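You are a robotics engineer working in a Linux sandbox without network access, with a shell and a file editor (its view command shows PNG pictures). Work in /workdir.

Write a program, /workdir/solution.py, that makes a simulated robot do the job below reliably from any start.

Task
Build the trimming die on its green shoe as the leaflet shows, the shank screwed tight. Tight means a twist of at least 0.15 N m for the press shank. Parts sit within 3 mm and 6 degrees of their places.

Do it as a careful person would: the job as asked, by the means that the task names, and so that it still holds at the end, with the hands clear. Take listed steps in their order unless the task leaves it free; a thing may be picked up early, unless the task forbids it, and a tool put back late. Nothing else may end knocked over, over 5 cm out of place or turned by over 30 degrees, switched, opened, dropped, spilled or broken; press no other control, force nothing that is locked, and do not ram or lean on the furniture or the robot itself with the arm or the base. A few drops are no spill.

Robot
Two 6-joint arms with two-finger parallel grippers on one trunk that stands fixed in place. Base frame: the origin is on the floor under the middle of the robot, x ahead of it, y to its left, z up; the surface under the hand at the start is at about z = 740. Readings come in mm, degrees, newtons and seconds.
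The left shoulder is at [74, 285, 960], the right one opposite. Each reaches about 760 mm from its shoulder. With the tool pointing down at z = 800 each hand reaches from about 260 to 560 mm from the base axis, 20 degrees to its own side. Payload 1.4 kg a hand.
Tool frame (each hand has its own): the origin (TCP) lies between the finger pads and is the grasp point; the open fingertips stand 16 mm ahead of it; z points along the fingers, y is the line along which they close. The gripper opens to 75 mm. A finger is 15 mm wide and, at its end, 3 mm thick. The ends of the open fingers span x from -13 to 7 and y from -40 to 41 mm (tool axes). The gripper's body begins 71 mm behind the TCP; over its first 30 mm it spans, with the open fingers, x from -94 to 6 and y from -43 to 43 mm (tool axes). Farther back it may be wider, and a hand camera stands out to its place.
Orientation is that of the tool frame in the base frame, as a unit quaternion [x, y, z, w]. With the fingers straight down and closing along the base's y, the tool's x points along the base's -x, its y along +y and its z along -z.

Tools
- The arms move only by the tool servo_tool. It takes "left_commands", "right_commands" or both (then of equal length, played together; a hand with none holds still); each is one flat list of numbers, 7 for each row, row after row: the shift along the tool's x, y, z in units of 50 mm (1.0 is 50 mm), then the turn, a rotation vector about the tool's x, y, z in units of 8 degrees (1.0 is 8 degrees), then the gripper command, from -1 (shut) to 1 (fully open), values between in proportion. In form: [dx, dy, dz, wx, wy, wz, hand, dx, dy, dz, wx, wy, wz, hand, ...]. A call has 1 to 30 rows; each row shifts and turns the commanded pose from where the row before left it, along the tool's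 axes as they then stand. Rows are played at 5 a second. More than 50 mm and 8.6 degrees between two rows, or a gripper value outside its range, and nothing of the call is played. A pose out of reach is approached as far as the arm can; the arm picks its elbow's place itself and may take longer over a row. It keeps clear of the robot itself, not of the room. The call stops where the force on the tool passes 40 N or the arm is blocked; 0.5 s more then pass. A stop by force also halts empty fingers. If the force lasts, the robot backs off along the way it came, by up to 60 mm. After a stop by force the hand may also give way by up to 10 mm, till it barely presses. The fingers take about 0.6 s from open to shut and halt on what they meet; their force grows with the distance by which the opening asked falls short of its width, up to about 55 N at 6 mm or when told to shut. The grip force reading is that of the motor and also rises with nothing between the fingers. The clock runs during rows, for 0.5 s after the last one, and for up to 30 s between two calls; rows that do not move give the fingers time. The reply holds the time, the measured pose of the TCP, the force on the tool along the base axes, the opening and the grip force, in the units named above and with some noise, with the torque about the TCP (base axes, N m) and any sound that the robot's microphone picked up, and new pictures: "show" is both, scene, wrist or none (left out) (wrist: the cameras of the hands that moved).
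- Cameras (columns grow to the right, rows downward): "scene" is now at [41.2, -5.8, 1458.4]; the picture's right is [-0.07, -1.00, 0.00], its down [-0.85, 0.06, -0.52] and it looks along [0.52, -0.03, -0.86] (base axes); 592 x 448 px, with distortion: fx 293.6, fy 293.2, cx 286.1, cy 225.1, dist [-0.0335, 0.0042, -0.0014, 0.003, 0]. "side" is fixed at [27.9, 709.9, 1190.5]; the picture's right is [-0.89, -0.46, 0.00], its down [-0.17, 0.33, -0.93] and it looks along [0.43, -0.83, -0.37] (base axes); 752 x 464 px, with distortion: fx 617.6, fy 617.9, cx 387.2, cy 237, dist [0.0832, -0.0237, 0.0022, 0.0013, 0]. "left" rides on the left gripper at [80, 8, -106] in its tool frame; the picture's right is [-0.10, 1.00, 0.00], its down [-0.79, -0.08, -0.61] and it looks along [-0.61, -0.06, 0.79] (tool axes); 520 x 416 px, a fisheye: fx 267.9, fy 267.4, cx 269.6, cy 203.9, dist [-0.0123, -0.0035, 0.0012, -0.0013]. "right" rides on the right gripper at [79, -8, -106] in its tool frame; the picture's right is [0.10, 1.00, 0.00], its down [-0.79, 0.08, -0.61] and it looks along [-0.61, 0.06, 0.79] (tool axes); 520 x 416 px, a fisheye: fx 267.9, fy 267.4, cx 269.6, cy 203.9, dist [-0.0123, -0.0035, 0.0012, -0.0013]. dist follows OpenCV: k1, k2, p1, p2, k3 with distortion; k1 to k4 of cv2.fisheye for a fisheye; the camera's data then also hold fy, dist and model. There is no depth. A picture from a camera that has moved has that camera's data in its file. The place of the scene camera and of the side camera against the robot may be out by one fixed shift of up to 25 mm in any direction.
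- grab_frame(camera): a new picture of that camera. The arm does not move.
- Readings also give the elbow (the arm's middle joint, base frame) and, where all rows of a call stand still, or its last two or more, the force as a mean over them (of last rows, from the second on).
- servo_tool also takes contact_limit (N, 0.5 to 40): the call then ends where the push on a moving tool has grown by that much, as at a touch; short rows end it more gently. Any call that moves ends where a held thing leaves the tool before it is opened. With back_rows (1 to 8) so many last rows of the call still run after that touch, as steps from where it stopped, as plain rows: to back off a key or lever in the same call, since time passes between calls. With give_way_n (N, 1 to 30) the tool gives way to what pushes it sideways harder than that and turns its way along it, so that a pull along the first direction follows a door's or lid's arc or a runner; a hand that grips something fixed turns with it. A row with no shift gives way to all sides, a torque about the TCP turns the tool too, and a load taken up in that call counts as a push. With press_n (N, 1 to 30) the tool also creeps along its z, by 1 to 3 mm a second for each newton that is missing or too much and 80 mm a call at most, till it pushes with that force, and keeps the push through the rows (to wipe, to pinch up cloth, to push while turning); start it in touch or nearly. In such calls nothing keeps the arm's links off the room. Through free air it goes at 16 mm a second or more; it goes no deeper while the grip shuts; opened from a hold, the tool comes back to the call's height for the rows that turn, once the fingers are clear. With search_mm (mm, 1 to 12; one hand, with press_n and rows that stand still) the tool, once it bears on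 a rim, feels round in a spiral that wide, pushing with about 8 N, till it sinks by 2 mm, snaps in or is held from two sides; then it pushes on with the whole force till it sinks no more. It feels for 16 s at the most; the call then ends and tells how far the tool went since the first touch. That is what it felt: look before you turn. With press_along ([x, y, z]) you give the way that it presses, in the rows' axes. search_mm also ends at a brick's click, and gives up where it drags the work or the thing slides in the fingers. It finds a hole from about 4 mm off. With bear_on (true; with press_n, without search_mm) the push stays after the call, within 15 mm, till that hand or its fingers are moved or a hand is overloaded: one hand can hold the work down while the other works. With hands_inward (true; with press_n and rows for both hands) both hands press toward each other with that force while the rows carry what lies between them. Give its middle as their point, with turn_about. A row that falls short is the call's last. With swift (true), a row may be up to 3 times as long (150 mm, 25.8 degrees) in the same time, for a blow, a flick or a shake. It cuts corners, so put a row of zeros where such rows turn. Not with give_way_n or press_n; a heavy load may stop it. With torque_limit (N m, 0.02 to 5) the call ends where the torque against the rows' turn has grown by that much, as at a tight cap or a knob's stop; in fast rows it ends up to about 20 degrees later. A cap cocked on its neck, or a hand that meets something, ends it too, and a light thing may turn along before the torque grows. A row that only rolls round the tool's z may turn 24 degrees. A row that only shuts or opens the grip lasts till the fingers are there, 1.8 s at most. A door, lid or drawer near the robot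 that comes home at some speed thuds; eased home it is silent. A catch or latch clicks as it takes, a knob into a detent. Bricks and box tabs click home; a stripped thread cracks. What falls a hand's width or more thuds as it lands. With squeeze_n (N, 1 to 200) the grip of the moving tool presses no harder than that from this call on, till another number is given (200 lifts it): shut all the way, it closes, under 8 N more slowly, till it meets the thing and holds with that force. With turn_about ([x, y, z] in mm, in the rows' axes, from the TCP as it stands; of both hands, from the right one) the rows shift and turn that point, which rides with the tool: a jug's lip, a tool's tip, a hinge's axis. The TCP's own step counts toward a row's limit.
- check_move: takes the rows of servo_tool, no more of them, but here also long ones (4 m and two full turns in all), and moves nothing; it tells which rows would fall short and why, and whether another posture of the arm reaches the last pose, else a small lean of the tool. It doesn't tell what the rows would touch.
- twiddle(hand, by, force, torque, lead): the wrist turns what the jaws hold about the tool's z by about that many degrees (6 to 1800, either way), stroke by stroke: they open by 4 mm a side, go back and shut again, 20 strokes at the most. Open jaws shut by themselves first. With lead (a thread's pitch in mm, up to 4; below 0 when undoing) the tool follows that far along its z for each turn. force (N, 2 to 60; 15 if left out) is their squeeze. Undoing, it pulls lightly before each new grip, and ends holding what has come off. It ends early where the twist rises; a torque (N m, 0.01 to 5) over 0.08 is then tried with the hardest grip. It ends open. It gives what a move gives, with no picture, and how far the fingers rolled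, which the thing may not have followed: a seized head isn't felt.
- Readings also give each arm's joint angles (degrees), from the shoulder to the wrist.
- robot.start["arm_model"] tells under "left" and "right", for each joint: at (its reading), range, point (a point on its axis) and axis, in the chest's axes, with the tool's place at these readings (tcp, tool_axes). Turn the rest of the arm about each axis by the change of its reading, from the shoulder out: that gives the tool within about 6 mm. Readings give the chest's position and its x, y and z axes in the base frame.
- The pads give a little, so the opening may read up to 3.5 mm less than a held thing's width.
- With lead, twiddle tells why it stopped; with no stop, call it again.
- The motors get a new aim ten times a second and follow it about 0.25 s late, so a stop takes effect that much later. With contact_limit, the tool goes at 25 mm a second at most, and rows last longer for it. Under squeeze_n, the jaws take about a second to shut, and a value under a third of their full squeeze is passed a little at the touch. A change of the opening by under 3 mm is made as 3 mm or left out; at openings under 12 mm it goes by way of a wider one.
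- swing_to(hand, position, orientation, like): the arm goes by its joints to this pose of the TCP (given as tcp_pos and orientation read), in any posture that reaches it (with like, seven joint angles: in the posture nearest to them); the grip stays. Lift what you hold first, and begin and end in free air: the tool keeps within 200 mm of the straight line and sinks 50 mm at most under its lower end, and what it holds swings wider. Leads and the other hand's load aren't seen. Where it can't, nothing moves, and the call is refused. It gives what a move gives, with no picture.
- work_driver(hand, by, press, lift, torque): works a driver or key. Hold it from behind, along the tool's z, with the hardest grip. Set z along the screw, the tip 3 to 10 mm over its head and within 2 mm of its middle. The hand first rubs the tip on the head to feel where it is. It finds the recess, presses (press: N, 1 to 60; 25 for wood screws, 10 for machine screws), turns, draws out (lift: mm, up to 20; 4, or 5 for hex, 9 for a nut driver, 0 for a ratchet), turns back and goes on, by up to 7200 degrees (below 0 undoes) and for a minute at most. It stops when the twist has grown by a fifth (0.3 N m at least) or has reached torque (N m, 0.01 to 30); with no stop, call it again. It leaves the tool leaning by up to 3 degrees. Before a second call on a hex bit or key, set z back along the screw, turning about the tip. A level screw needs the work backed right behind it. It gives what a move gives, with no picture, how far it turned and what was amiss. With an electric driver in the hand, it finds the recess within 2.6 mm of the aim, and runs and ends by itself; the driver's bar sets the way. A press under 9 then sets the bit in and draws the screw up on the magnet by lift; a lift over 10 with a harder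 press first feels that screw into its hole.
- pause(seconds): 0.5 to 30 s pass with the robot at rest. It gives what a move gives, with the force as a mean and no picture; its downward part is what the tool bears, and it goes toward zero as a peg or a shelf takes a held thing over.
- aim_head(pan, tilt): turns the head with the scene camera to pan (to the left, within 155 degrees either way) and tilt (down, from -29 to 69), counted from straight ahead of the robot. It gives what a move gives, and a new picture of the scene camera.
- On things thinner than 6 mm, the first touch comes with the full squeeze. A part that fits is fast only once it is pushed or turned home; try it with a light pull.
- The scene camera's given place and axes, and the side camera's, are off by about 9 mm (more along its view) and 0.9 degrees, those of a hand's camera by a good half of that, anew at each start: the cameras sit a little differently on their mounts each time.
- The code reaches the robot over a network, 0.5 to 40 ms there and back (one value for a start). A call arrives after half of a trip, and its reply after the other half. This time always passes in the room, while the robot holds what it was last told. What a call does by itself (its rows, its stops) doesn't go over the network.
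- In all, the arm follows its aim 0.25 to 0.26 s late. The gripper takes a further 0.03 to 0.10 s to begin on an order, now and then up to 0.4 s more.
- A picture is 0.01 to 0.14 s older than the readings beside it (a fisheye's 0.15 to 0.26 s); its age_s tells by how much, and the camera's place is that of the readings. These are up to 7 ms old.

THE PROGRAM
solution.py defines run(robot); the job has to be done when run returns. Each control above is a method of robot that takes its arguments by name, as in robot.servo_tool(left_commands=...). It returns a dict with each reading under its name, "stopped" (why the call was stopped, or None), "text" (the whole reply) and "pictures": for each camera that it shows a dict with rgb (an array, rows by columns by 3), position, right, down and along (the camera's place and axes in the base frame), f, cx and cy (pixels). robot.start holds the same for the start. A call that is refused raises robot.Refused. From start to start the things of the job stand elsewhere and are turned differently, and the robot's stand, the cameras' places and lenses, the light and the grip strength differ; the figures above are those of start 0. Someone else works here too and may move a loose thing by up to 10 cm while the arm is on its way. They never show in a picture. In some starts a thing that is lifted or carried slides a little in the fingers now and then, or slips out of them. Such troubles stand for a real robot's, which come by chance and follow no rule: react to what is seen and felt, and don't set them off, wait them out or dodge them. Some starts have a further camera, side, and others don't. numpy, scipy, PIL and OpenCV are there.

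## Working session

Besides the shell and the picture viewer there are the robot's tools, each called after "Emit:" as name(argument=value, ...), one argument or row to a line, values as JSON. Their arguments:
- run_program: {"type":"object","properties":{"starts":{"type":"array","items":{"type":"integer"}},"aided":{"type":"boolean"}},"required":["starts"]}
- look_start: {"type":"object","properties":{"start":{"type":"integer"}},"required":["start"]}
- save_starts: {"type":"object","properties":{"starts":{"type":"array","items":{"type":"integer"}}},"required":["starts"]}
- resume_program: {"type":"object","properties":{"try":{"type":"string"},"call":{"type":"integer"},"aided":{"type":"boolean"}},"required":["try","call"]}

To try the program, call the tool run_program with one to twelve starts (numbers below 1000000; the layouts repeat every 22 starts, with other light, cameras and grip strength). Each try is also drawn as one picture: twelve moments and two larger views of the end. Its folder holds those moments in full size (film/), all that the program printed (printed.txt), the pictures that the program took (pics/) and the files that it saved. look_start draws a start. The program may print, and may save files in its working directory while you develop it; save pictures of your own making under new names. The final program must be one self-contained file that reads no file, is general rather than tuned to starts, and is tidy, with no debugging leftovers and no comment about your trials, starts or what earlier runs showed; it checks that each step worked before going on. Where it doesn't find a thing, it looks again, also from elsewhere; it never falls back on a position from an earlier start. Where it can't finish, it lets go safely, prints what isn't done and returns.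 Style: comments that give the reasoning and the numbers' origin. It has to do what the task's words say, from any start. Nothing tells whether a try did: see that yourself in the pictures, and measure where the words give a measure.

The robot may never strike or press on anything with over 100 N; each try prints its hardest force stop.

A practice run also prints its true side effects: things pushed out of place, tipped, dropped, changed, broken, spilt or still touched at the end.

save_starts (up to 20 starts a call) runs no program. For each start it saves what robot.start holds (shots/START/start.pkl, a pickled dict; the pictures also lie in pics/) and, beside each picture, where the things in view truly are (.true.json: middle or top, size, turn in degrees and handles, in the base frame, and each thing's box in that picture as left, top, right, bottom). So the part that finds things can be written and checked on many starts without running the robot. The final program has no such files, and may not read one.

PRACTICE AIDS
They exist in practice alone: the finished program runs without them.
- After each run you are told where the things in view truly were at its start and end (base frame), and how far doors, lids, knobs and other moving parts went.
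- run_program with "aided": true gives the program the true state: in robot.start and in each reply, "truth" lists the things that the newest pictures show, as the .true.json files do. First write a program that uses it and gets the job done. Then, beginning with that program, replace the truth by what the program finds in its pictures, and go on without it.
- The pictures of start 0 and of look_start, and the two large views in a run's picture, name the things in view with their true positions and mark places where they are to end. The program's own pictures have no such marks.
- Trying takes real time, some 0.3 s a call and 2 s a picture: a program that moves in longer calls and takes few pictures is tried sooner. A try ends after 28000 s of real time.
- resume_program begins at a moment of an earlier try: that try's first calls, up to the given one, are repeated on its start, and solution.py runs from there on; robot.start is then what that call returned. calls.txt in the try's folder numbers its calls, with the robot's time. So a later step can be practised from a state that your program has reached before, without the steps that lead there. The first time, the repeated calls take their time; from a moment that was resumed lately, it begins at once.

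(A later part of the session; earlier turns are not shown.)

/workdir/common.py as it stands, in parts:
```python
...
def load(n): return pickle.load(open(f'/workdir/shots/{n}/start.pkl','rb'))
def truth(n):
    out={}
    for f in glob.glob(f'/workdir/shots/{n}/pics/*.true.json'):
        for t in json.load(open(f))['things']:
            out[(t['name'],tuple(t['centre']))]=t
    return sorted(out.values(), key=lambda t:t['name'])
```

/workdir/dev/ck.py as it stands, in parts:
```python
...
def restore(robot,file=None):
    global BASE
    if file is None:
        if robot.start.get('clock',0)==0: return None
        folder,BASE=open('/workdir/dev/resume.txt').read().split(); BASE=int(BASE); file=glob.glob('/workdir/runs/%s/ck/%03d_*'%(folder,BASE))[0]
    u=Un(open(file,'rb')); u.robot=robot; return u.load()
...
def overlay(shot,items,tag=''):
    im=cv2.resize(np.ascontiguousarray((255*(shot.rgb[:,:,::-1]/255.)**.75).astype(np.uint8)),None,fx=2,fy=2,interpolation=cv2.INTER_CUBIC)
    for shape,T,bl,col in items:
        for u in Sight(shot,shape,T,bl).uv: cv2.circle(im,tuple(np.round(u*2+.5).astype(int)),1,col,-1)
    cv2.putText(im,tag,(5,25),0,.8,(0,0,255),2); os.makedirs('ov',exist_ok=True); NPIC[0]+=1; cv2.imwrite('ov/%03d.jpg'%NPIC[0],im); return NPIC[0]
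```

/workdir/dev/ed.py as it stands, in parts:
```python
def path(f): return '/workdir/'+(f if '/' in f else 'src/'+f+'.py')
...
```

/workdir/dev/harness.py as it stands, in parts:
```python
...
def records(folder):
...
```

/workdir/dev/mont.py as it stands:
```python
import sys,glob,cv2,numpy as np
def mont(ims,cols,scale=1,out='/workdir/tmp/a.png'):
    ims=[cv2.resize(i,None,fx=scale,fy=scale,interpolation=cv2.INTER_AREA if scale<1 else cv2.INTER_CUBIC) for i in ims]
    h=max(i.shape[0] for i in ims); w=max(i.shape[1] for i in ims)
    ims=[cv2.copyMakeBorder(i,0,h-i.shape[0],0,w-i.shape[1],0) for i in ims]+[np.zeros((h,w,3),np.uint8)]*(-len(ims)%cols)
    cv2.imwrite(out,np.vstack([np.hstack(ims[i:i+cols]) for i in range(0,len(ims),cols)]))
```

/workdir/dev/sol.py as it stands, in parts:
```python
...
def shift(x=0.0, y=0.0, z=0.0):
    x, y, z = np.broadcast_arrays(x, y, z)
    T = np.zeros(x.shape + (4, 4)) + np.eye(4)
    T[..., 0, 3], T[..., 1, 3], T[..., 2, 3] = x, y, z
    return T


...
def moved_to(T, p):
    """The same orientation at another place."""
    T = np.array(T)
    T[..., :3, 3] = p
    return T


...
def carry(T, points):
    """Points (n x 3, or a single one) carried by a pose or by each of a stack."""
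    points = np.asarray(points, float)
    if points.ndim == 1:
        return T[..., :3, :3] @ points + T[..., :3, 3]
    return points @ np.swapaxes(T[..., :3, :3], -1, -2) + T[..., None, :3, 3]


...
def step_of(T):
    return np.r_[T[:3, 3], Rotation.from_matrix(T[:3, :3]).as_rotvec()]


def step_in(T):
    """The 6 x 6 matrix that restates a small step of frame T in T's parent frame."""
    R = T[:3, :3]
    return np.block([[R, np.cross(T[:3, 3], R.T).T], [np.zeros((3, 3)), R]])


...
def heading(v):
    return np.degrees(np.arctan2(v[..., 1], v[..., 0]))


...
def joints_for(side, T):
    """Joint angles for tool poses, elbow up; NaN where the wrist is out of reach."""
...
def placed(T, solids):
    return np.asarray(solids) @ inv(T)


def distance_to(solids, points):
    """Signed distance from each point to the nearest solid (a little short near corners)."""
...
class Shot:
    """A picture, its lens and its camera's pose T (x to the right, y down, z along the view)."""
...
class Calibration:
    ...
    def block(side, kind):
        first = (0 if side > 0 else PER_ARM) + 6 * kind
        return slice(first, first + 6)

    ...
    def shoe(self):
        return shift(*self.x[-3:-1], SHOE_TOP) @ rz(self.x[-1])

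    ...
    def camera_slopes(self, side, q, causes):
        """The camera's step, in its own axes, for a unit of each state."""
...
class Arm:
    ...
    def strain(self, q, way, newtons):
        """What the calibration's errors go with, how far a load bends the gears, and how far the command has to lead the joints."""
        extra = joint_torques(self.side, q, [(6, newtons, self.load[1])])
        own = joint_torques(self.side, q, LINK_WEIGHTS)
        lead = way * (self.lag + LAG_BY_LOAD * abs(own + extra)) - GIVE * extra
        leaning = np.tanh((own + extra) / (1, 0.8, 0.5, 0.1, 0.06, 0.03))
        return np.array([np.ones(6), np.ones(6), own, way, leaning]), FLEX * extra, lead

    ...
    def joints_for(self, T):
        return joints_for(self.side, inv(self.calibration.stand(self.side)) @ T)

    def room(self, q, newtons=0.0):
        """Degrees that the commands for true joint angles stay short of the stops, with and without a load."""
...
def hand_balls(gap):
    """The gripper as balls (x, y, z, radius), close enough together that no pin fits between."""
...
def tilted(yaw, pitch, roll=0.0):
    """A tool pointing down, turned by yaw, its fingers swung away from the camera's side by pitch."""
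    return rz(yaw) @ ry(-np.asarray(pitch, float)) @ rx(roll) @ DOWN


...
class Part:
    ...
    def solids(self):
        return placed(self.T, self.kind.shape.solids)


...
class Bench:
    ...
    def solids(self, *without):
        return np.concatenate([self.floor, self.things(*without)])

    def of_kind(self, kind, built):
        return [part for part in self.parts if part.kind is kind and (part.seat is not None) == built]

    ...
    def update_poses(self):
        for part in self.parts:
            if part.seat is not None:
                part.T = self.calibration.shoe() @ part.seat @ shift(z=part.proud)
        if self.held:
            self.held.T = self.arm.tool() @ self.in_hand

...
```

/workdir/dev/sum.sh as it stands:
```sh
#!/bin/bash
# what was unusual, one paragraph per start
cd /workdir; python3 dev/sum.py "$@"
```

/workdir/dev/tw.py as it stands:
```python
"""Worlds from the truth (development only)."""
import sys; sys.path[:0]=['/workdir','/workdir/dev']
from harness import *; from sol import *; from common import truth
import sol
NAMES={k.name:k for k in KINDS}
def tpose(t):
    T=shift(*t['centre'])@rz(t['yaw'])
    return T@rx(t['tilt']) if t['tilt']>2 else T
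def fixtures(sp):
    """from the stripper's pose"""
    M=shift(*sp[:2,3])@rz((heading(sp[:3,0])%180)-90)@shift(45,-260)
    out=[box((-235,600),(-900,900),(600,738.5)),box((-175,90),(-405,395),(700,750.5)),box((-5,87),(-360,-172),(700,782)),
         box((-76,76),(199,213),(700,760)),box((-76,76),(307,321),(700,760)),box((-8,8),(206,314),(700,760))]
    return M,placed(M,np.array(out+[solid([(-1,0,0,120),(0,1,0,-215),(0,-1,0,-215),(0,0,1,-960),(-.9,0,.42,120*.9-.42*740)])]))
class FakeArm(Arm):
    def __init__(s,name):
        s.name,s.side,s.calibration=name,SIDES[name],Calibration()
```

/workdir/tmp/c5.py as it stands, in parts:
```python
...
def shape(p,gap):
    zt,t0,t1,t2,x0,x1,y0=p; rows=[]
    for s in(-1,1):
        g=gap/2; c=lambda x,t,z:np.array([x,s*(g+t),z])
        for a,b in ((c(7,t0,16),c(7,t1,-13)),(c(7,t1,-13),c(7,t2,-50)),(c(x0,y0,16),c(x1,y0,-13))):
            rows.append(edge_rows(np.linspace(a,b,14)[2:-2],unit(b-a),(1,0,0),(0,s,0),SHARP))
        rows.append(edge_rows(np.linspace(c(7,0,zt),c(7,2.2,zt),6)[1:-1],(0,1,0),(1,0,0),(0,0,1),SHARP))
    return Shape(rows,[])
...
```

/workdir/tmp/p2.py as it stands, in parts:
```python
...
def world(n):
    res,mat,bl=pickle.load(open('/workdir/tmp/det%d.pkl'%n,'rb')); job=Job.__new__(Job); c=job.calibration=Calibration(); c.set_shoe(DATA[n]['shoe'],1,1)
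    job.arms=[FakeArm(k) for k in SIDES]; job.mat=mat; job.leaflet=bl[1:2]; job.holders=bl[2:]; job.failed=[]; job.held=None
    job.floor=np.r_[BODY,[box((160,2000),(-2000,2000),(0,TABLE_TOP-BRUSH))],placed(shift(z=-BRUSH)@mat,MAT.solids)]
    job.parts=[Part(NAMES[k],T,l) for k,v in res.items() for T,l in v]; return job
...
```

View /workdir/start0/pics/000_scene.png

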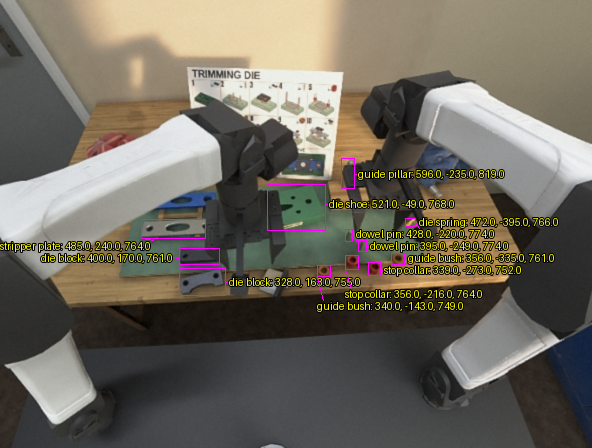

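```bash
cd /workdir && cp -r src tmp/src_034 && cat dev/ck.py | head -60 && cat dev/harness.py && dev/sum.sh 034 | cut -c1-900
```

```text
"""Checkpoints for resume_program, and logging helpers."""
from tw import *
import io
SEATS={id(s):('seat',k.name,i) for k in KINDS for i,s in enumerate(k.seats)}
class Pk(pickle.Pickler):
    def persistent_id(s,o): return 'robot' if isinstance(o,(Rec,Replay)) else ('kind',o.name) if isinstance(o,Kind) else SEATS.get(id(o))
class Un(pickle.Unpickler):
    def persistent_load(s,i): return s.robot if i=='robot' else NAMES[i[1]] if i[0]=='kind' else NAMES[i[1]].seats[i[2]]
BASE=0
def save(job,tag=''):
    n=BASE+job.robot.n; os.makedirs('ck',exist_ok=True)
    for a in job.arms: a.reply=strip(a.reply)
    for p in job.parts: p.__dict__.pop('fit',None)
    Pk(open('ck/%03d_%.1f.pkl'%(n,job.robot.last['clock']),'wb')).dump(job); log('== checkpoint',n,tag,'t=%.0f'%job.robot.last['clock'])
def restore(robot,file=None):
    global BASE
    if file is None:
        if robot.start.get('clock',0)==0: return None
        folder,BASE=open('/workdir/dev/resume.txt').read().split(); BASE=int(BASE); file=glob.glob('/workdir/runs/%s/ck/%03d_*'%(folder,BASE))[0]
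    u=Un(open(file,'rb')); u.robot=robot; return u.load()
def start_no(): return int(os.getcwd().split('start')[1].split('_')[0])
def deg(T): d=step_of(T); return np.r_[d[:3],np.degrees(d[3:])]
NPIC=[0]
def overlay(shot,items,tag=''):
    im=cv2.resize(np.ascontiguousarray((255*(shot.rgb[:,:,::-1]/255.)**.75).astype(np.uint8)),None,fx=2,fy=2,interpolation=cv2.INTER_CUBIC)
    for shape,T,bl,col in items:
        for u in Sight(shot,shape,T,bl).uv: cv2.circle(im,tuple(np.round(u*2+.5).astype(int)),1,col,-1)
    cv2.putText(im,tag,(5,25),0,.8,(0,0,255),2); os.makedirs('ov',exist_ok=True); NPIC[0]+=1; cv2.imwrite('ov/%03d.jpg'%NPIC[0],im); return NPIC[0]
import os
os.environ['OPENBLAS_NUM_THREADS']='1'
import pickle, glob, time, traceback, sys, numpy as np, cv2
np.set_printoptions(precision=2,suppress=True,linewidth=200)
LOG=None
def log(*a):
    global LOG
    if LOG is None: LOG=open('log.txt','w')
    print(*a,file=LOG,flush=True)
def strip(r):
    r=dict(r); r['pictures']={c:{k:v for k,v in p.items() if k!='rgb'} for c,p in r.get('pictures',{}).items()}; return r
class Rec:
    def __init__(s,robot):
        s.robot=robot; s.start=robot.start; s.Refused=robot.Refused; s.n=0; s.f=open('log.pkl','wb'); s.last=robot.start
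        pickle.dump(('start',{},robot.start),s.f)
    def __getattr__(s,name):
        if name.startswith('_'): raise AttributeError(name)
        def call(**k):
            r=getattr(s.robot,name)(**k); s.n+=1
            if 'clock' in r: s.last=r
            pickle.dump((name,k,strip(r)),s.f); s.f.flush(); return r
        return call
def records(folder):
    f=open(folder+'/log.pkl','rb'); out=[]
    try:
        while True: out.append(pickle.load(f))
    except (EOFError,pickle.UnpicklingError): pass
    files={c:[p for p in sorted(glob.glob(f'{folder}/pics/*_{c}.png'),key=lambda p:int(os.path.basename(p).split('_')[0])) if not os.path.basename(p).startswith('000_')] for c in('left','right','scene','side')}
    need={c:sum(c in r['pictures'] for n,k,r in out[1:]) for c in files}
    for c in files: files[c]=files[c][len(files[c])-need[c]:]
    for n,k,r in out[1:]:
        for c,p in r['pictures'].items(): p['file']=files[c].pop(0)
    return out
def rgb(p):
    p=dict(p)
    if 'rgb' not in p: p['rgb']=cv2.imread(p['file'])[:,:,::-1].copy()
    return p
class Done(BaseException): pass
class Replay:
    class Refused(Exception): pass
    def __init__(s,folder,n=0):
        s.L=records(folder); s.start=s.L[0][2]; s.n=n; s.last=s.start
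    def __getattr__(s,name):
        if name.startswith('_'): raise AttributeError(name)
        def call(**k):
            s.n+=1
            if s.n>=len(s.L) or s.L[s.n][0]!=name: raise Done('%d %s'%(s.n,name))
            r=dict(s.L[s.n][2]); r['pictures']={c:rgb(p) for c,p in r['pictures'].items()}
            if 'clock' in r: s.last=r
            return r
        return call
def run(robot,main):
    r=Rec(robot)
    try: main(r)
    except Exception: log(traceback.format_exc()); print(traceback.format_exc()[-150:])
    print('calls',r.n,'clock',r.last['clock'],'cpu %.0f'%time.process_time(),'MB',__import__('resource').getrusage(0).ru_maxrss//1024)
# 0 pin(r p1) 1.7e-1.7 !push home | collar(r p18) 1.5e-1.5 | bush(r p41) !458 guide bush is not where it was | bush(l p24) 1.5e-0.5 | punch(l t83 p5 to) | punch(l t83 p35 to) | shank(r t89 p47) sq-pl(1.2 -0.3 -2.7°) sq-pl(-0.1 0.9 -0.2°) sq-pu(-0.1 0.7 -1.2°)
# 16 bush(r p37 to) | pillar(r p66 to) | block(l p18 to) | block(r p54) !slide 2.8     raise LinAlgError("SVD did not converge") numpy.linalg.LinAlgError: SVD did not converge
# 2 pin(r p36) 1.7e-0.7 !push home !124 force on tool passed its limit at 43 N  | pin(l p25) !slide 10.0 | pillar(r p66 to) | block(l t8 p29) PLAN block none !340 die block is out of reach PLAN block none !340 die block is out of reach PLAN block none !340 die block is out of reach PLAN block none !340 die block is out of reach PLAN block none !340 die block is out of reach PLAN block none !340 die block is out of reach PLAN block none !340 die block is out of reach PLAN block none !340 die block is out of reach PLAN block none !GAVE UP die block is out of reach
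# 20 pillar(r p66 to) | pin(r t91 p23 to) | shank(r t88 p34) sq-pl(0.5 0 -2.4°) sq-pl(0.1 0.0 -0.1°) sq-pu(-0.5 0.3 -1.0°)
# 3 pin(l p37) !slide 10.0 | pillar(r p66 to) | pin(r t90 p30 to) | pin(r t89 p31) !236 arm was blocked | pin(l p36) 2.6e0.4 !push home !301 arm was blocked | spring(l p30) !514 die spring is not where it was | spring(l p30) !554 held thing left tool | bush(l t179 p54 to) !655 guide bush is not between fingers | bush(r t179 p41 to) !674 guide bush is not between fingers | bush(r t179 p41 to) !691 guide bush is not between fingers | bush(r t179 p53 to) !708 guide bush is not between fingers | bush(r t179 p49 to) | bush(r t89 p16) !756 arm was blocked !770 guide bush did not stay where it was set down | bush(l t65 p54) 9.0e-1.0 !push home 4.9e-0.9 !push home | shank(r t88 p5) sq-pl(-0.3 -0.3 -1.3°) sq-pl(0.1 0.4 -0.2°) sq-pu(0.5 0 -1.9°)
# 5 pin(l p42) !slide 10.0 | pin(r p55) 5.7e0.3 !push home 1.9e0.1 | collar(r t89 p29) | spring(r p36 to) | bush(l p20) !522 held thing left tool | bush(l t178 p53 to) !543 guide bush is not between fingers | bush(r t179 p53 to) !561 guide bush is not between fingers | bush(l t179 p49 to) | bush(l t89 p5) 2.6e-0.6 !push home | punch(l t81 p10 to) | punch(l t83 p35 to) | shank(l t90 p33) sq-pl(0.2 0.2 -1.7°) sq-pl(0.6 0.8 0.1°) sq-pu(0.1 0.8 -0.6°)
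```

```bash
cd /workdir && cat dev/show.py dev/sum.py dev/ov.py; ls runs | tail -8; du -sh runs; df -h /workdir | tail -1
```

```text
"""show.py RUN [level 0..3] [from call] [to call]"""
import sys,re,glob
for d in sorted(glob.glob('/workdir/runs/'+sys.argv[1]+('' if '_' in sys.argv[1] else '_*'))):
    lev=int(sys.argv[2]) if len(sys.argv)>2 else 0; lo,hi=(list(map(int,sys.argv[3:]))+[0,9999][len(sys.argv[3:]):])[:2]; n=0; print('##',d.split('/')[-1])
    for l in open(d+'/log.txt').read().split('\n'):
        m=re.match(r'(?:   |== checkpoint )(\d+)',l); n=int(m.group(1)) if m else n
        depth=3 if l.startswith('   ') else 2 if l.startswith('  ') else 1 if l.startswith(('PLAN','FOUND','==','shoe')) else 0
        if l.startswith(('  File','    ')): depth=0
        if depth<=lev and lo<=n<=hi and l and not(lev==3 and ' go at' in l): print(re.sub(r' +',' ',l).replace('-0 ','0 ').replace('checkpoint ','')[:170])
import sys,re,glob
for a in sys.argv[1:]:
  for d in sorted(glob.glob('/workdir/runs/'+a+'*')):
    segs=[]; cur=None
    for l in open(d+'/log.txt'):
        l=l.rstrip()
        m=re.match(r'PLAN (\w+) (.) cost (\d+) at (\[.*?\]) tilt (\d+) grip .*? pitch (\d+)/\d+ (seat|to|over)',l)
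        if m: cur=['%s(%s%s p%s%s)'%(m[1],m[2],' t'+m[5] if int(m[5])>3 else '',m[6],'' if m[7]=='seat' else ' '+m[7]),m[7]!='seat' or int(m[3])>19]; segs.append(cur); continue
        if cur is None: cur=['',False]; segs.append(cur)
        m=re.match(r'  left (\S+)\s*(TRUE\[\S+ \S+ (\S+)\])?',l)
        if m and (float(m[1])>1.4 or m[3] and abs(float(m[3]))>1.5): cur[0]+=' %s%s'%(m[1],'e'+m[3] if m[3] else ''); cur[1]=True
        if l.startswith('PLAN'): cur[0]+=' '+l; cur[1]=True
        if l.startswith('!') and not l.startswith('! stop in') or 'Error' in l:
            l=re.sub(r'the arm did not get there: (stopped in row \d+ \(\w+ hand\): )?|\(the readings.*|; the commanded.*|TROUBLE |the ','',l); cur[0]+=' '+l.replace('! ','!'); cur[1]=True
        m=re.match(r'  fit set_square (\w+) .* score (\S+)/\d+ moved \[(\S+) (\S+) \S+ \S+ \S+ (\S+)\]',l)
        if m: cur[0]+=' sq-%s(%s %s %s°)'%(m[1][:2],m[3],m[4],m[5]); cur[1]=True
    print('#',d.split('start')[-1],' | '.join(s for s,k in segs if k))
"""ov.py RUN:pic,pic ... -> crops around the overlay"""
import sys,cv2,numpy as np,glob
from mont import mont
ims=[]; R=130
for a in sys.argv[1:]:
    if a.isdigit(): R=int(a); continue
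    d,ps=a.split(':')
    for p in ps.split(','):
        im=cv2.imread('/workdir/runs/%s/ov/%03d.jpg'%(d,int(p))); m=(im[...,0]>170)&(im[...,2]>170)&(im[...,1]<110); ys,xs=np.nonzero(m)
        c=(int(np.median(xs)),int(np.median(ys))) if len(xs) else (520,480)
        t=cv2.resize(cv2.getRectSubPix(im,(2*R,2*R),c),(330,330),interpolation=cv2.INTER_AREA if R>165 else cv2.INTER_CUBIC); cv2.putText(t,d[4:]+':'+p,(3,14),0,.5,(0,0,255)); ims.append(t)
mont(ims,min(len(ims),4))
033_start8
033_start9
034_start0
034_start16
034_start2
034_start20
034_start3
034_start5
4.1G	runs
/dev/vda        252G  5.6G   76G   7% /
```

```bash
cd /workdir && python3 dev/show.py 034_start16 3 | awk '/PLAN block r/{f=1} f' | head -40 | cut -c1-150; python3 - <<'E'
import sys; sys.path[:0]=['/workdir/tmp']
from p2 import *
for n in range(22):
    T=DATA[n]['shoe']; print(n,T[:2,3].round(),round(heading(T[:3,0])),end=' | ')
E
```

```text
PLAN block r cost 11 at [413 30 762] tilt 0 grip [4 -6 13] pitch 30/30 seat lean 0.0 0.0
 fit pick block pic 19 shoe 0.76/109 score 0.62/118 moved [0.7 -0.1 -0.1 -0.1 0 0.1] TRUE[-0.5 -1.3 -0.7] tilt 0/0
 232 r reach at [105.0 180.0 11.3] miss [0.1 -1.1 1.6 -0.1 0 -0.1] load 0 F [-2 -1 1] gap 40.0 
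 233 r grasp at [108.0 169.7 -9.0] miss [1.1 -0.5 0.4 -0.1 0.2 0.2] load 0 F [-2 -2 1] gap 40.0 
 shut gap 27.8 of 27.6 []
 235 r pick at [100.4 167.2 19.7] miss [-2.3 1.9 -3.0 0.4 0.6 0.2] load 4 F [1 0 -6] gap 27.8 
 fit check_hold block pic 20 shoe 0.62/65 score 0.55/88 moved [1.0 0.3 0 0.5 -0.5 0.7] TRUE[0.2 -0.9 0.1] tilt 0/0
 slid? 4 0.52
 slid? 7 0.17
 slid? 10 0.10
 held check_hold block TRUE[-0.1 0.1 0.1] tilt 0/0
 238 r seek at [-0.8 20.7 29.0] miss [-0.8 1.2 -4.0 0.6 0.3 -0.3] load 4 F [2 1 -3] gap 27.8 
 239 r seek at [-0.6 19.0 23.8] miss [-0.6 -0.5 -0.2 -0.1 -0.1 -0.1] load 4 F [6 2 -5] gap 27.8 
 240 r seek at [-0.2 18.6 23.1] miss [-0.2 -0.9 0.1 -0.1 -0.2 -0.3] load 1 F [4 0 0] gap 27.8 
 241 r rub at [-0.4 19.2 15.1] miss [-0.4 -0.3 -7.9 0.1 0.4 0.1] load 1 F [-5 -2 -5] gap 27.8 
 242 r lower at [-0.4 19.4 9.0] miss [-0.1 0.1 1.0 -0.1 0 -0.1] load 3 F [4 0 -3] gap 27.8 
 243 r lower at [-0.3 19.3 9.5] miss [-0.1 0.1 1.5 -0.1 -0.1 -0.1] load 3 F [-2 0 -3] gap 27.8 
 244 r lower at [-0.1 19.4 8.8] miss [0.1 0.2 0.8 0.1 0.0 0] load 0 F [-6 -1 -1] gap 27.8 
 245 r lower at [-0.4 19.2 9.2] miss [-0.2 -0.1 0.2 -0.1 0 -0.1] load 3 F [7 3 -4] gap 27.8 
 246 r let_go at [-2.2 24.1 25.5] miss [0.8 -0.6 2.3 -0.1 -0.2 0] load 0 F [-2 1 -1] gap 39.7 
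 247 r let_go at [-23.7 23.4 67.0] miss [1.3 -0.9 2.7 -0.3 -0.2 -0.1] load 0 F [1 0 -1] gap 39.7 
 guide pic 21 score 0.63 proud 0.2
 left 0.2 TRUE[-0.5 -0.1 -0.2] tilt 0/0
== 250 block t=447
PLAN block l cost 27 at [451 258 761] tilt 2 grip [-2 -6 14] pitch 18/18 to [447 197 761] lean 0.0 0
 fit pick block pic 22 shoe 0.92/21x score 0.61/113 moved [0.6 -0.1 1.1 0.8 -0.2 0.1] TRUE[-3.3 -1.6 -1.5] tilt 0/1
 254 l reach at [340.1 132.2 13.7] miss [0.3 -2.8 0.7 -0.3 -0.1 -0.3] load 0 F [-3 2 0] gap 39.4 
 255 l reach at [339.4 133.9 13.0] miss [-0.5 -1.1 0.1 0 -0.1 0.1] load 0 F [3 0 -0] gap 39.4 
 256 l grasp at [332.8 138.2 -9.2] miss [-0.3 3.6 -1.2 0.4 -0.1 0.4] load 0 F [1 0 1] gap 39.4 
 shut gap 27.5 of 27.6 []
 258 l pick at [331.0 133.1 20.8] miss [0.2 3.7 -2.7 0.7 -0.3 0.2] load 4 F [1 0 -7] gap 27.5 
 fit check_hold block pic 23 shoe 0.00/0x score 0.59/86 moved [-0.6 0.1 -0.2 -0.7 -0.1 -0.6] TRUE[-1.9 -0.7 -1.5] tilt 1/0
 slid? 4 0.57
 slid? 7 0.53
 slid? 10 0.20
 held check_hold block TRUE[-1.9 -1.3 -1.7] tilt 1/1
 262 l set_down at [269.1 135.2 -19.4] miss [-0.2 2.6 -2.4 0.6 0.0 0.1] load 4 F [-1 1 -3] gap 27.5 
 263 l set_down at [269.3 135.1 -21.7] miss [-0.1 2.5 2.3 0.4 0.1 0.1] load 4 F [-3 1 -2] gap 27.5 
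 264 l set_down at [269.2 134.8 -21.6] miss [-0.2 2.3 2.4 0.6 0.0 0] load 2 F [-2 0 0] gap 27.5 
 265 l let_go at [264.9 128.5 -9.5] miss [-0.8 -1.5 -0.2 -0.3 0.1 0] load 0 F [-2 1 1] gap 39.7 
0 [521. -49.] 103 | 1 [529. -39.] 91 | 2 [576.  51.] 90 | 3 [530. 130.] 90 | 4 [427.  19.] 106 | 5 [530. 130.] 90 | 6 [480. -20.] 90 | 7 [480.  80.] 90 | 8 [480. 130.] 90 | 9 [514. -66.] 89 | 10 [480.  80.] 90 | 11 [473.  59.] 99 | 12 [530.  30.] 90 | 13 [480.  30.] 90 | 14 [483.  63.] 83 | 15 [480. -70.] 90 | 16 [580. -70.] 90 | 17 [530. -20.] 90 | 18 [473.  59.] 90 | 19 [483. -89.] 71 | 20 [481.  39.] 90 | 21 [530. 130.] 90 | 
```

```bash
cd /workdir && python3 dev/show.py 034_start16 3 268 305 | cut -c1-150; python3 dev/ov.py 200 034_start16:25,26
```

```text
## 034_start16
 fit pick block pic 25 shoe 0.00/0x score 0.57/150 moved [0.8 0.1 -0.8 -0.3 0.4 -0.1] TRUE[-1.3 -1.7 -0.7] tilt 0/0
 271 r reach at [243.5 134.9 9.4] miss [-0.2 -2.1 3.2 0 -0.4 0] load 0 F [-4 -3 0] gap 39.7 
 272 r reach at [243.8 136.7 5.3] miss [0.2 -0.3 -0.9 -0.2 0.1 -0.3] load 0 F [-1 0 2] gap 39.7 
 273 r grasp at [260.4 132.9 -8.4] miss [-0.3 0.7 -1.6 -0.4 0.3 -0.1] load 0 F [-2 -3 2] gap 39.7 
 shut gap 27.5 of 27.6 []
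 275 r pick at [268.6 136.0 18.2] miss [-1.4 0.3 -4.4 0.4 0.7 -0.4] load 4 F [-1 0 -7] gap 27.3 
 fit check_hold block pic 26 shoe 0.18/68x score 0.64/89 moved [-0.5 0.8 -0.3 -0.5 0 1.2] TRUE[-2.4 -7.4 -2.4] tilt 0/0
 slid? 4 0.63
 slid? 7 0.44
 slid? 10 0.38
 held check_hold block TRUE[-3.1 -7.9 -2.7] tilt 0/0
 278 r seek at [0.8 -21.1 33.0] miss [0.8 -1.6 0 -0.3 0.0 0.0] load 4 F [-6 0 -4] gap 27.3 
 279 r seek at [-0.2 -19.2 30.3] miss [-0.2 0.3 6.3 0.0 -0.3 -0.3] load 4 F [2 0 -5] gap 27.3 
 280 r seek at [-0.3 -20.8 30.1] miss [-0.3 -1.3 7.1 -0.1 -0.7 -0.5] load 1 F [6 -2 4] gap 27.3 
 281 r rub at [1.3 -21.6 29.8] miss [1.3 -2.1 6.8 -0.7 -0.6 0] load 1 F [-6 -1 0] gap 27.3 
! slide 2.8
 282 r seek at [1.7 -21.5 30.4] miss [2.0 -2.8 -2.6 -0.7 -0.2 0.4] load 4 F [-3 -1 -5] gap 27.0 
 283 r seek at [-0.2 -20.8 28.2] miss [0.2 -2.2 4.2 -0.5 -0.3 0] load 4 F [7 1 -4] gap 27.0 
 284 r seek at [-0.8 -21.2 27.5] miss [-0.4 -2.5 4.5 -0.4 -0.5 -0.5] load 1 F [6 -1 3] gap 27.0 
 285 r rub at [0.2 -20.4 27.8] miss [0.6 -1.7 4.8 -1.0 -0.5 -0.2] load 1 F [-6 0 -1] gap 27.0 
 286 r seek at [0 -20.4 31.1] miss [0.5 -3.6 -1.9 -1.3 0.0 0.3] load 4 F [-5 -1 -5] gap 27.0 
 287 r seek at [1.7 -20.3 27.8] miss [2.2 -3.5 3.8 -0.8 -1.1 -0.1] load 4 F [1 0 -2] gap 27.0 
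 288 r seek at [1.5 -20.9 27.9] miss [2.1 -4.2 4.9 -1.0 -1.1 0.0] load 1 F [5 0 2] gap 27.0 
 289 r rub at [1.2 -20.3 28.0] miss [1.8 -3.5 5.0 -1.1 -0.5 0.0] load 1 F [-6 -1 -1] gap 27.0 
 290 r seek at [-0.7 -20.1 31.1] miss [1.2 -4.7 -1.9 -1.3 -0.1 0.3] load 4 F [2 2 -6] gap 27.0 
 291 r seek at [-1.7 -18.8 32.2] miss [0.2 -3.4 8.2 -1.1 -0.3 -0.1] load 4 F [3 1 -5] gap 27.0 
 292 r seek at [-1.6 -18.1 28.9] miss [0.2 -2.7 5.9 -0.4 -0.2 -0.3] load 1 F [2 -1 1] gap 27.0 
 293 r rub at [-2.1 -14.0 28.0] miss [-0.3 1.4 5.0 0.1 -0.8 -0.6] load 1 F [-6 -1 1] gap 26.7 
 294 r seek at [-0.6 -10.5 28.9] miss [0.6 4.9 -4.1 0.9 -0.5 -0.4] load 4 F [0 -1 -3] gap 26.7 
 295 r seek at [-0.1 -11.8 32.1] miss [1.0 3.6 -4.9 0.6 -0.3 -0.1] load 4 F [-3 0 -4] gap 26.7 
 296 r seek at [2.0 -15.6 28.6] miss [3.1 -0.2 4.6 -0.4 -0.6 0.1] load 4 F [-6 0 -4] gap 26.7 
 297 r seek at [1.5 -15.8 28.6] miss [2.6 -0.4 5.6 -0.4 -0.6 0.0] load 1 F [3 0 2] gap 26.7 
 298 r rub at [-0.1 -14.2 28.1] miss [1.1 1.2 5.1 -0.1 -0.7 -0.3] load 1 F [-4 1 -1] gap 26.7 
 299 r seek at [-0.9 -11.8 29.6] miss [2.2 5.3 -3.4 1.1 -0.4 0.3] load 4 F [-6 0 -5] gap 26.7 
 300 r seek at [-1.5 -13.6 34.8] miss [1.7 3.5 -2.2 0.6 -0.2 0.3] load 4 F [-5 0 -4] gap 26.7 
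 301 r seek at [-2.0 -14.7 28.4] miss [1.1 2.4 4.4 0.5 -0.4 0.1] load 4 F [0 1 -0] gap 26.7 
 302 r seek at [-1.9 -14.9 28.1] miss [1.2 2.2 5.1 0.6 -0.5 0.0] load 1 F [-4 -1 3] gap 26.7 
 303 r rub at [-2.2 -16.8 28.1] miss [0.9 0.4 5.1 -0.1 -0.7 -0.4] load 1 F [-5 -2 -0] gap 26.7 
 304 r seek at [-0.2 -16.4 30.4] miss [2.3 3.5 -2.6 0.6 -0.1 0.1] load 4 F [-8 -1 -5] gap 26.7 
 305 r seek at [-0.4 -17.6 35.9] miss [2.1 2.3 -1.1 0.4 -0.1 0.3] load 4 F [-6 1 -4] gap 26.7 
```

View /workdir/tmp/a.png

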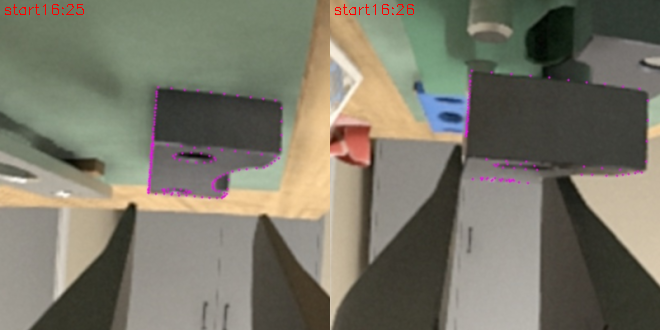

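```bash
cd /workdir && grep -a "PLAN block" runs/034_start16/log.txt; grep -a "^shoe" runs/034_start16/log.txt; grep -a "TRUE" runs/034_start16/log.txt | cut -c1-160 | head -24
```

```text
PLAN block r cost 11 at [413 30 762] tilt 0 grip [4 -6 13] pitch 30/30 seat lean 0.0 0.0
PLAN block l cost 27 at [451 258 761] tilt 2 grip [-2 -6 14] pitch 18/18 to [447 197 761] lean 0.0 0
PLAN block r cost 16 at [444 197 762] tilt 0 grip [-8 -6 15] pitch 54/54 seat lean 0.0 0.0
shoe [577.9 -73.2 89.5]
  fit pick bush pic 1 shoe 0.66/167 score 0.65/25 moved [-0.3 0.3 0 0.1 -0.4 -0.2] TRUE[-0.7 0.7 -0.1] tilt 0/1
  fit check_hold bush pic 2 shoe 0.77/148 score 0.52/56 moved [1.7 -0.4 0.2 0.8 1.2 0.1] TRUE[0.3 -3.1 0.1] tilt 1/2
  held check_hold bush  TRUE[0.7 -1.4 0.4] tilt 1/0
  fit set_down bush pic 3 shoe 0.70/151 score 0.63/74 moved [-0.7 0.6 0.9 -0.5 -0.6 -0.2] TRUE[1.0 -0.7 -0.7] tilt 0/1
  fit pick pin pic 4 shoe 0.89/41x score 0.58/51 moved [-0.4 -2.2 -0.5 -2.3 0.8 -1.2] TRUE[-0.7 -0.4 -0.2] tilt 0/3
  fit check_hold pin pic 5 shoe 0.69/155 score 0.56/16 moved [0.6 -0.7 0.5 -0.4 -1.3 -0.1] TRUE[-1.1 0 -0.4] tilt 1/1
  held check_hold pin  TRUE[-0.4 0.5 0.0] tilt 1/0
  left 0.0  TRUE[0.3 -0.2 0.0] tilt 1/0
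  fit pick pin pic 7 shoe 0.76/218 score 0.56/54 moved [0.4 1.1 1.1 -0.4 -0.5 0.4] TRUE[1.5 -0.5 -1.1] tilt 0/1
  fit check_hold pin pic 8 shoe 0.79/189 score 0.50/31 moved [0.6 -0.3 0.0 -0.2 -0.4 0.0] TRUE[-0.1 -0.5 -1.3] tilt 1/0
  held check_hold pin  TRUE[0.2 0.1 -1.3] tilt 1/0
  left 1.2  TRUE[-0.3 -0.2 -0.2] tilt 1/0
  fit pick pin pic 10 shoe 0.00/0x score 0.53/55 moved [-0.1 -0.8 -0.1 -0.4 1.1 0.1] TRUE[1.9 -0.3 -0.9] tilt 0/1
  fit check_hold pin pic 11 shoe 0.77/181 score 0.56/29 moved [0.2 0.2 0.3 -0.6 -0.7 0.0] TRUE[-0.2 0.1 -0.9] tilt 1/1
  held check_hold pin  TRUE[-0.4 0.3 -0.6] tilt 1/0
  left 0.1  TRUE[0.3 0.2 -0.1] tilt 1/0
  fit pick pillar pic 13 shoe 0.87/15x score 0.79/68 moved [0.4 1.5 -1.0 0.1 -0.2 0.2] TRUE[3.3 1.1 2.4] tilt 0/0
  fit check_hold pillar pic 14 shoe 0.00/0x score 0.62/57 moved [-0.7 -0.1 -3.6 0.7 2.8 -0.4] TRUE[0.7 -2.4 0.5] tilt 90/87
  held check_hold pillar  TRUE[0.8 -3.2 -3.1] tilt 90/90
  fit set_down pillar pic 15 shoe 0.00/0x score 0.53/84 moved [-0.5 -0.2 0.0 0 0 -0.4] TRUE[1.1 -3.0 0.2] tilt 90/90
  fit pick pin pic 16 shoe 0.00/0x score 0.60/54 moved [0.3 1.6 -0.5 -0.5 -0.4 0.8] TRUE[2.7 2.0 0.1] tilt 0/2
  fit check_hold pin pic 17 shoe 0.63/127 score 0.63/33 moved [-0.2 0.8 2.4 1.2 -0.1 0] TRUE[1.2 1.9 -2.7] tilt 2/1
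  held check_hold pin  TRUE[0.5 1.7 -0.3] tilt 2/0
  left 0.0  TRUE[-0.3 0.2 0.0] tilt 1/0
```

```bash
cd /workdir && cat > tmp/s1.py <<'E'
import sys; sys.path[:0]=['/workdir/dev']
from ck import *
import harness
d='/workdir/runs/034_start16'
print(sorted(os.listdir(d+'/ck'))[-3:])
class R: pass
job=restore(R(),sorted(glob.glob(d+'/ck/*'))[-1])
c,name,pic,T,free,PT,cov,th,fT,sc,tr,tool,OFF=pickle.load(open(d+'/fits/026.pkl','rb'))
shot=Shot(pic,T); shot.free=free
arm=job.arms[1]; q=arm.joints_for(tool); print('q',q.round(1))
cal=job.calibration; causes=arm.strain(q,np.zeros(6),4)[0]
G=cal.camera_slopes(-1,q,causes); M=step_in(moved_to(T,T[:3,3]-tool[:3,3]))@G; print('sigma at tcp',np.sqrt(np.diag(M@cal.P@M.T))*[1,1,1,57,57,57])
os.chdir('/workdir/tmp')
its=[(SHOE,cal.shoe(),th[1:0],(255,0,255))]+[(p.kind.shape,p.T,NOTHING,(0,255,255)) for p in job.parts if p.seat is not None]
n=overlay(shot,its); print(n)
for k in range(7): print(k,cal.x[cal.block(-1,k)].round(3),np.sqrt(np.diag(cal.P))[cal.block(-1,k)].round(3))
E
python3 tmp/s1.py
```

```text
['229_411.0.pkl', '250_447.4.pkl', '267_482.6.pkl']
q [ 11.7  70.   35.   59.7  37.9 -69.8]
sigma at tcp [5.29 5.   0.78 0.09 0.1  0.46]
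1
0 [ 0.07  0.01 -0.38  3.05  0.81  3.99] [0.47 0.22 0.17 0.09 0.04 0.16]
1 [-0.  0.  0.  0.  0.  0.] [0.03 0.03 0.04 0.05 0.05 0.05]
2 [0.   0.03 0.01 0.19 0.22 0.  ] [0.   0.01 0.02 0.04 0.06 0.1 ]
3 [-0.18 -0.07 -0.01 -0.01 -0.04 -0.02] [0.01 0.01 0.01 0.01 0.01 0.01]
4 [0.   0.27 0.17 0.12 0.1  0.04] [0.   0.   0.   0.03 0.03 0.05]
5 [-8.61  3.49  0.08 -0.    0.    0.01] [0.29 0.23 0.21 0.   0.   0.  ]
6 [ 8.62 -2.14 -1.47 -0.   -0.01 -0.  ] [5.81 2.81 0.68 0.   0.   0.  ]
```

View /workdir/tmp/ov/001.jpg

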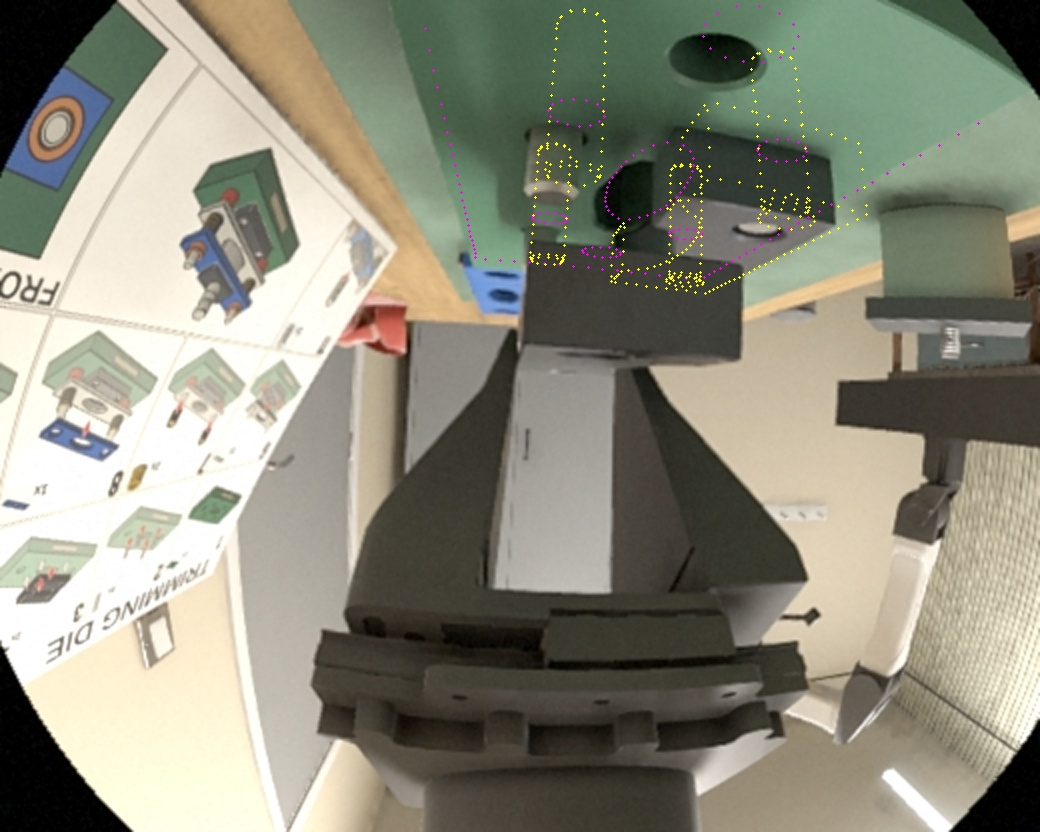

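```bash
cd /workdir && cat >> tmp/s1.py <<'E'
to_shoe=step_in(inv(cal.shoe())@shot.T); G2=-to_shoe@cal.camera_slopes(-1,q,causes); G2[:2,-3:-1],G2[5,-1]=cal.shoe()[:2,:2].T,np.pi/180
C=G2@cal.P@G2.T; print('sigma rel',np.sqrt(np.diag(C))*[1,1,1,57,57,57])
bl=np.concatenate([p.solids() for p in job.parts if p.seat is not None]+[placed(fT,BLOCK.shape.solids)])
J=-to_shoe@cal.camera_slopes(-1,q,causes)[:,cal.block(-1,0)]
for s in (0.2,0.4,0.8):
    f=Fit([shot],SHOE,cal.shoe(),C+J@J.T*s**2,bl); d=step_of(inv(cal.shoe())@f.T)
    print(s,f.score,f.count,deg(inv(cal.shoe())@f.T),'joints',np.linalg.solve(J,d))
overlay(shot,[(SHOE,f.T,bl,(255,0,255))])
L=harness.records(d:='/workdir/runs/034_start16')
for i in range(275,280):
    n,k,r=L[i]; print(i,n,r.get('clock'),r.get('right_joint angles'),r.get('right_ft_force'),[ (p['age_s']) for p in r['pictures'].values()], len(k.get('right_commands',[]))//7)
E
python3 tmp/s1.py | tail -10
```

```text
6 [ 8.62 -2.14 -1.47 -0.   -0.01 -0.  ] [5.81 2.81 0.68 0.   0.   0.  ]
sigma rel [0.45 0.44 0.77 0.1  0.09 0.06]
0.2 0.43577908798935133 80 [ 4.52 -2.54  2.68 -1.15 -0.02  0.64] joints [-0.48 -0.25  1.1  -0.01 -0.14  0.36]
0.4 0.47930706919533705 79 [ 5.8  -2.54  2.53 -1.27  0.19  0.68] joints [-0.7  -0.25  1.16  0.12 -0.39  0.19]
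0.8 0.587678069711498 77 [ 7.71 -2.61  2.02 -1.43 -0.55  1.08] joints [-0.64 -0.21  0.62  0.7   0.38  0.53]
275 servo_tool 501.3 [47.9, 54.8, 0.0, 74.2, -3.4, 68.9, -19.3] [-0.7, -0.4, -6.6] [] 9
276 servo_tool 505.5 [11.5, 69.2, 0.0, 35.1, 56.3, 36.7, -73.8] [-6.3, -0.6, -3.8] [] 18
277 grab_frame None None None [0.203] 0
278 servo_tool 506.9 [12.1, 73.1, 0.0, 30.4, 56.3, 36.5, -73.5] [-5.6, -0.3, -3.6] [] 4
279 servo_tool 508.4 [11.6, 71.6, 0.0, 33.9, 54.2, 36.2, -73.1] [1.8, 0.5, -4.9] [] 5
```

```bash
cd /workdir && cat > tmp/p5.py <<'E'
import sys; sys.path[:0]=['/workdir/tmp']
from p2 import *
job=world(2)
for k in KINDS[:-1]:
    for p,s in zip(job.of_kind(k,False),k.seats): p.seat=s
job.update_poses(); p=job.of_kind(SHANK,False)[0]; print(p.T.round(2), carry(inv(job.mat),p.T[:3,3]), heading(job.mat[:3,0]))
print(job.holders[0][:6].round(2))
print([t for t in truth(2) if 'shank' in t['name'] or 'rack' in t['name']])
a=job.arms[1]
for end in (0,180):
  for pitch in range(20,70,4):
    best=None
    for aside in (0,3,6):
      for ahead in (4,8,12):
        ax=p.T[:3,2]; yaw=heading(ax)-90+end
        T=shift(*p.T[:3,3])@tilted(yaw,pitch*(1 if np.cos(np.radians(yaw))>0 else -1))@shift(-aside,0,-ahead)
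        q=a.joints_for(T); b=hand_balls(52); d=distance_to(job.solids(p),carry(T,b[:,:3]))-b[:,3]
        if best is None or d.min()>best[0]: best=(d.min().round(1),aside,ahead,b[d.argmin()].round(),q.round(),a.room(q).round(1))
    if np.cos(np.radians(yaw))>0: print(round(yaw),pitch,*best)
E
python3 tmp/p5.py; ls shots/2/pics
```

```text
[[   0.99    0.08    0.07  699.92]
 [   0.07    0.01   -1.   -329.1 ]
 [  -0.08    1.      0.    754.15]
 [   0.      0.      0.      1.  ]] [ 163.76 -379.41    2.44] 0.149400354590791
[[  -1.     -0.      0.    569.84]
 [   1.      0.     -0.   -663.84]
 [   0.     -1.      0.   -311.71]
 [  -0.      1.     -0.    121.71]
 [  -0.     -0.     -1.    752.28]
 [   0.      0.      1.   -774.28]]
[]
4 20 11.8 6 12 [  6. -27.  15.   1.] [-3. nan nan nan 88. -6.] -99.0
4 24 11.9 6 12 [  6. -27.  15.   1.] [-3. nan nan nan 87. -6.] -99.0
4 28 12.0 6 12 [  6. -27.  15.   1.] [-3. nan nan nan 87. -6.] -99.0
4 32 11.5 6 12 [  1.  34. -31.   8.] [-3. nan nan nan 86. -6.] -99.0
4 36 9.6 6 12 [  2.  32. -23.   6.] [-3. 83. 24. 38. 86. -6.] -0.8
4 40 7.5 6 12 [  2.  32. -23.   6.] [-3. 74. 45. 23. 85. -6.] 9.3
4 44 4.2 6 12 [  88.    8. -119.   17.] [-4. 69. 56. 12. 85. -5.] 14.8
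4 48 3.6 6 12 [  2.  32. -23.   6.] [-4. 66. 64.  2. 84. -5.] 19.0
4 52 1.9 6 12 [  2.  32. -23.   6.] [-4. 65. 71. -6. 84. -5.] 22.4
4 56 -7.8 6 12 [  88.   -8. -119.   17.] [ -4.  63.  76. -15.  83.  -4.] 25.2
4 60 -18.2 0 4 [  88.    8. -119.   17.] [ -4.  65.  79. -23.  83.  -4.] 26.5
4 64 -17.6 6 12 [  88.   -8. -119.   17.] [ -4.  63.  85. -31.  83.  -4.] 29.4
4 68 -28.3 6 12 [  88.   -8. -119.   17.] [ -5.  64.  88. -39.  82.  -3.] 30.9
000_left.json
000_left.png
000_left.true.json
000_right.json
000_right.png
000_right.true.json
000_scene.json
000_scene.png
000_scene.true.json
000_side.json
000_side.png
000_side.true.json
```

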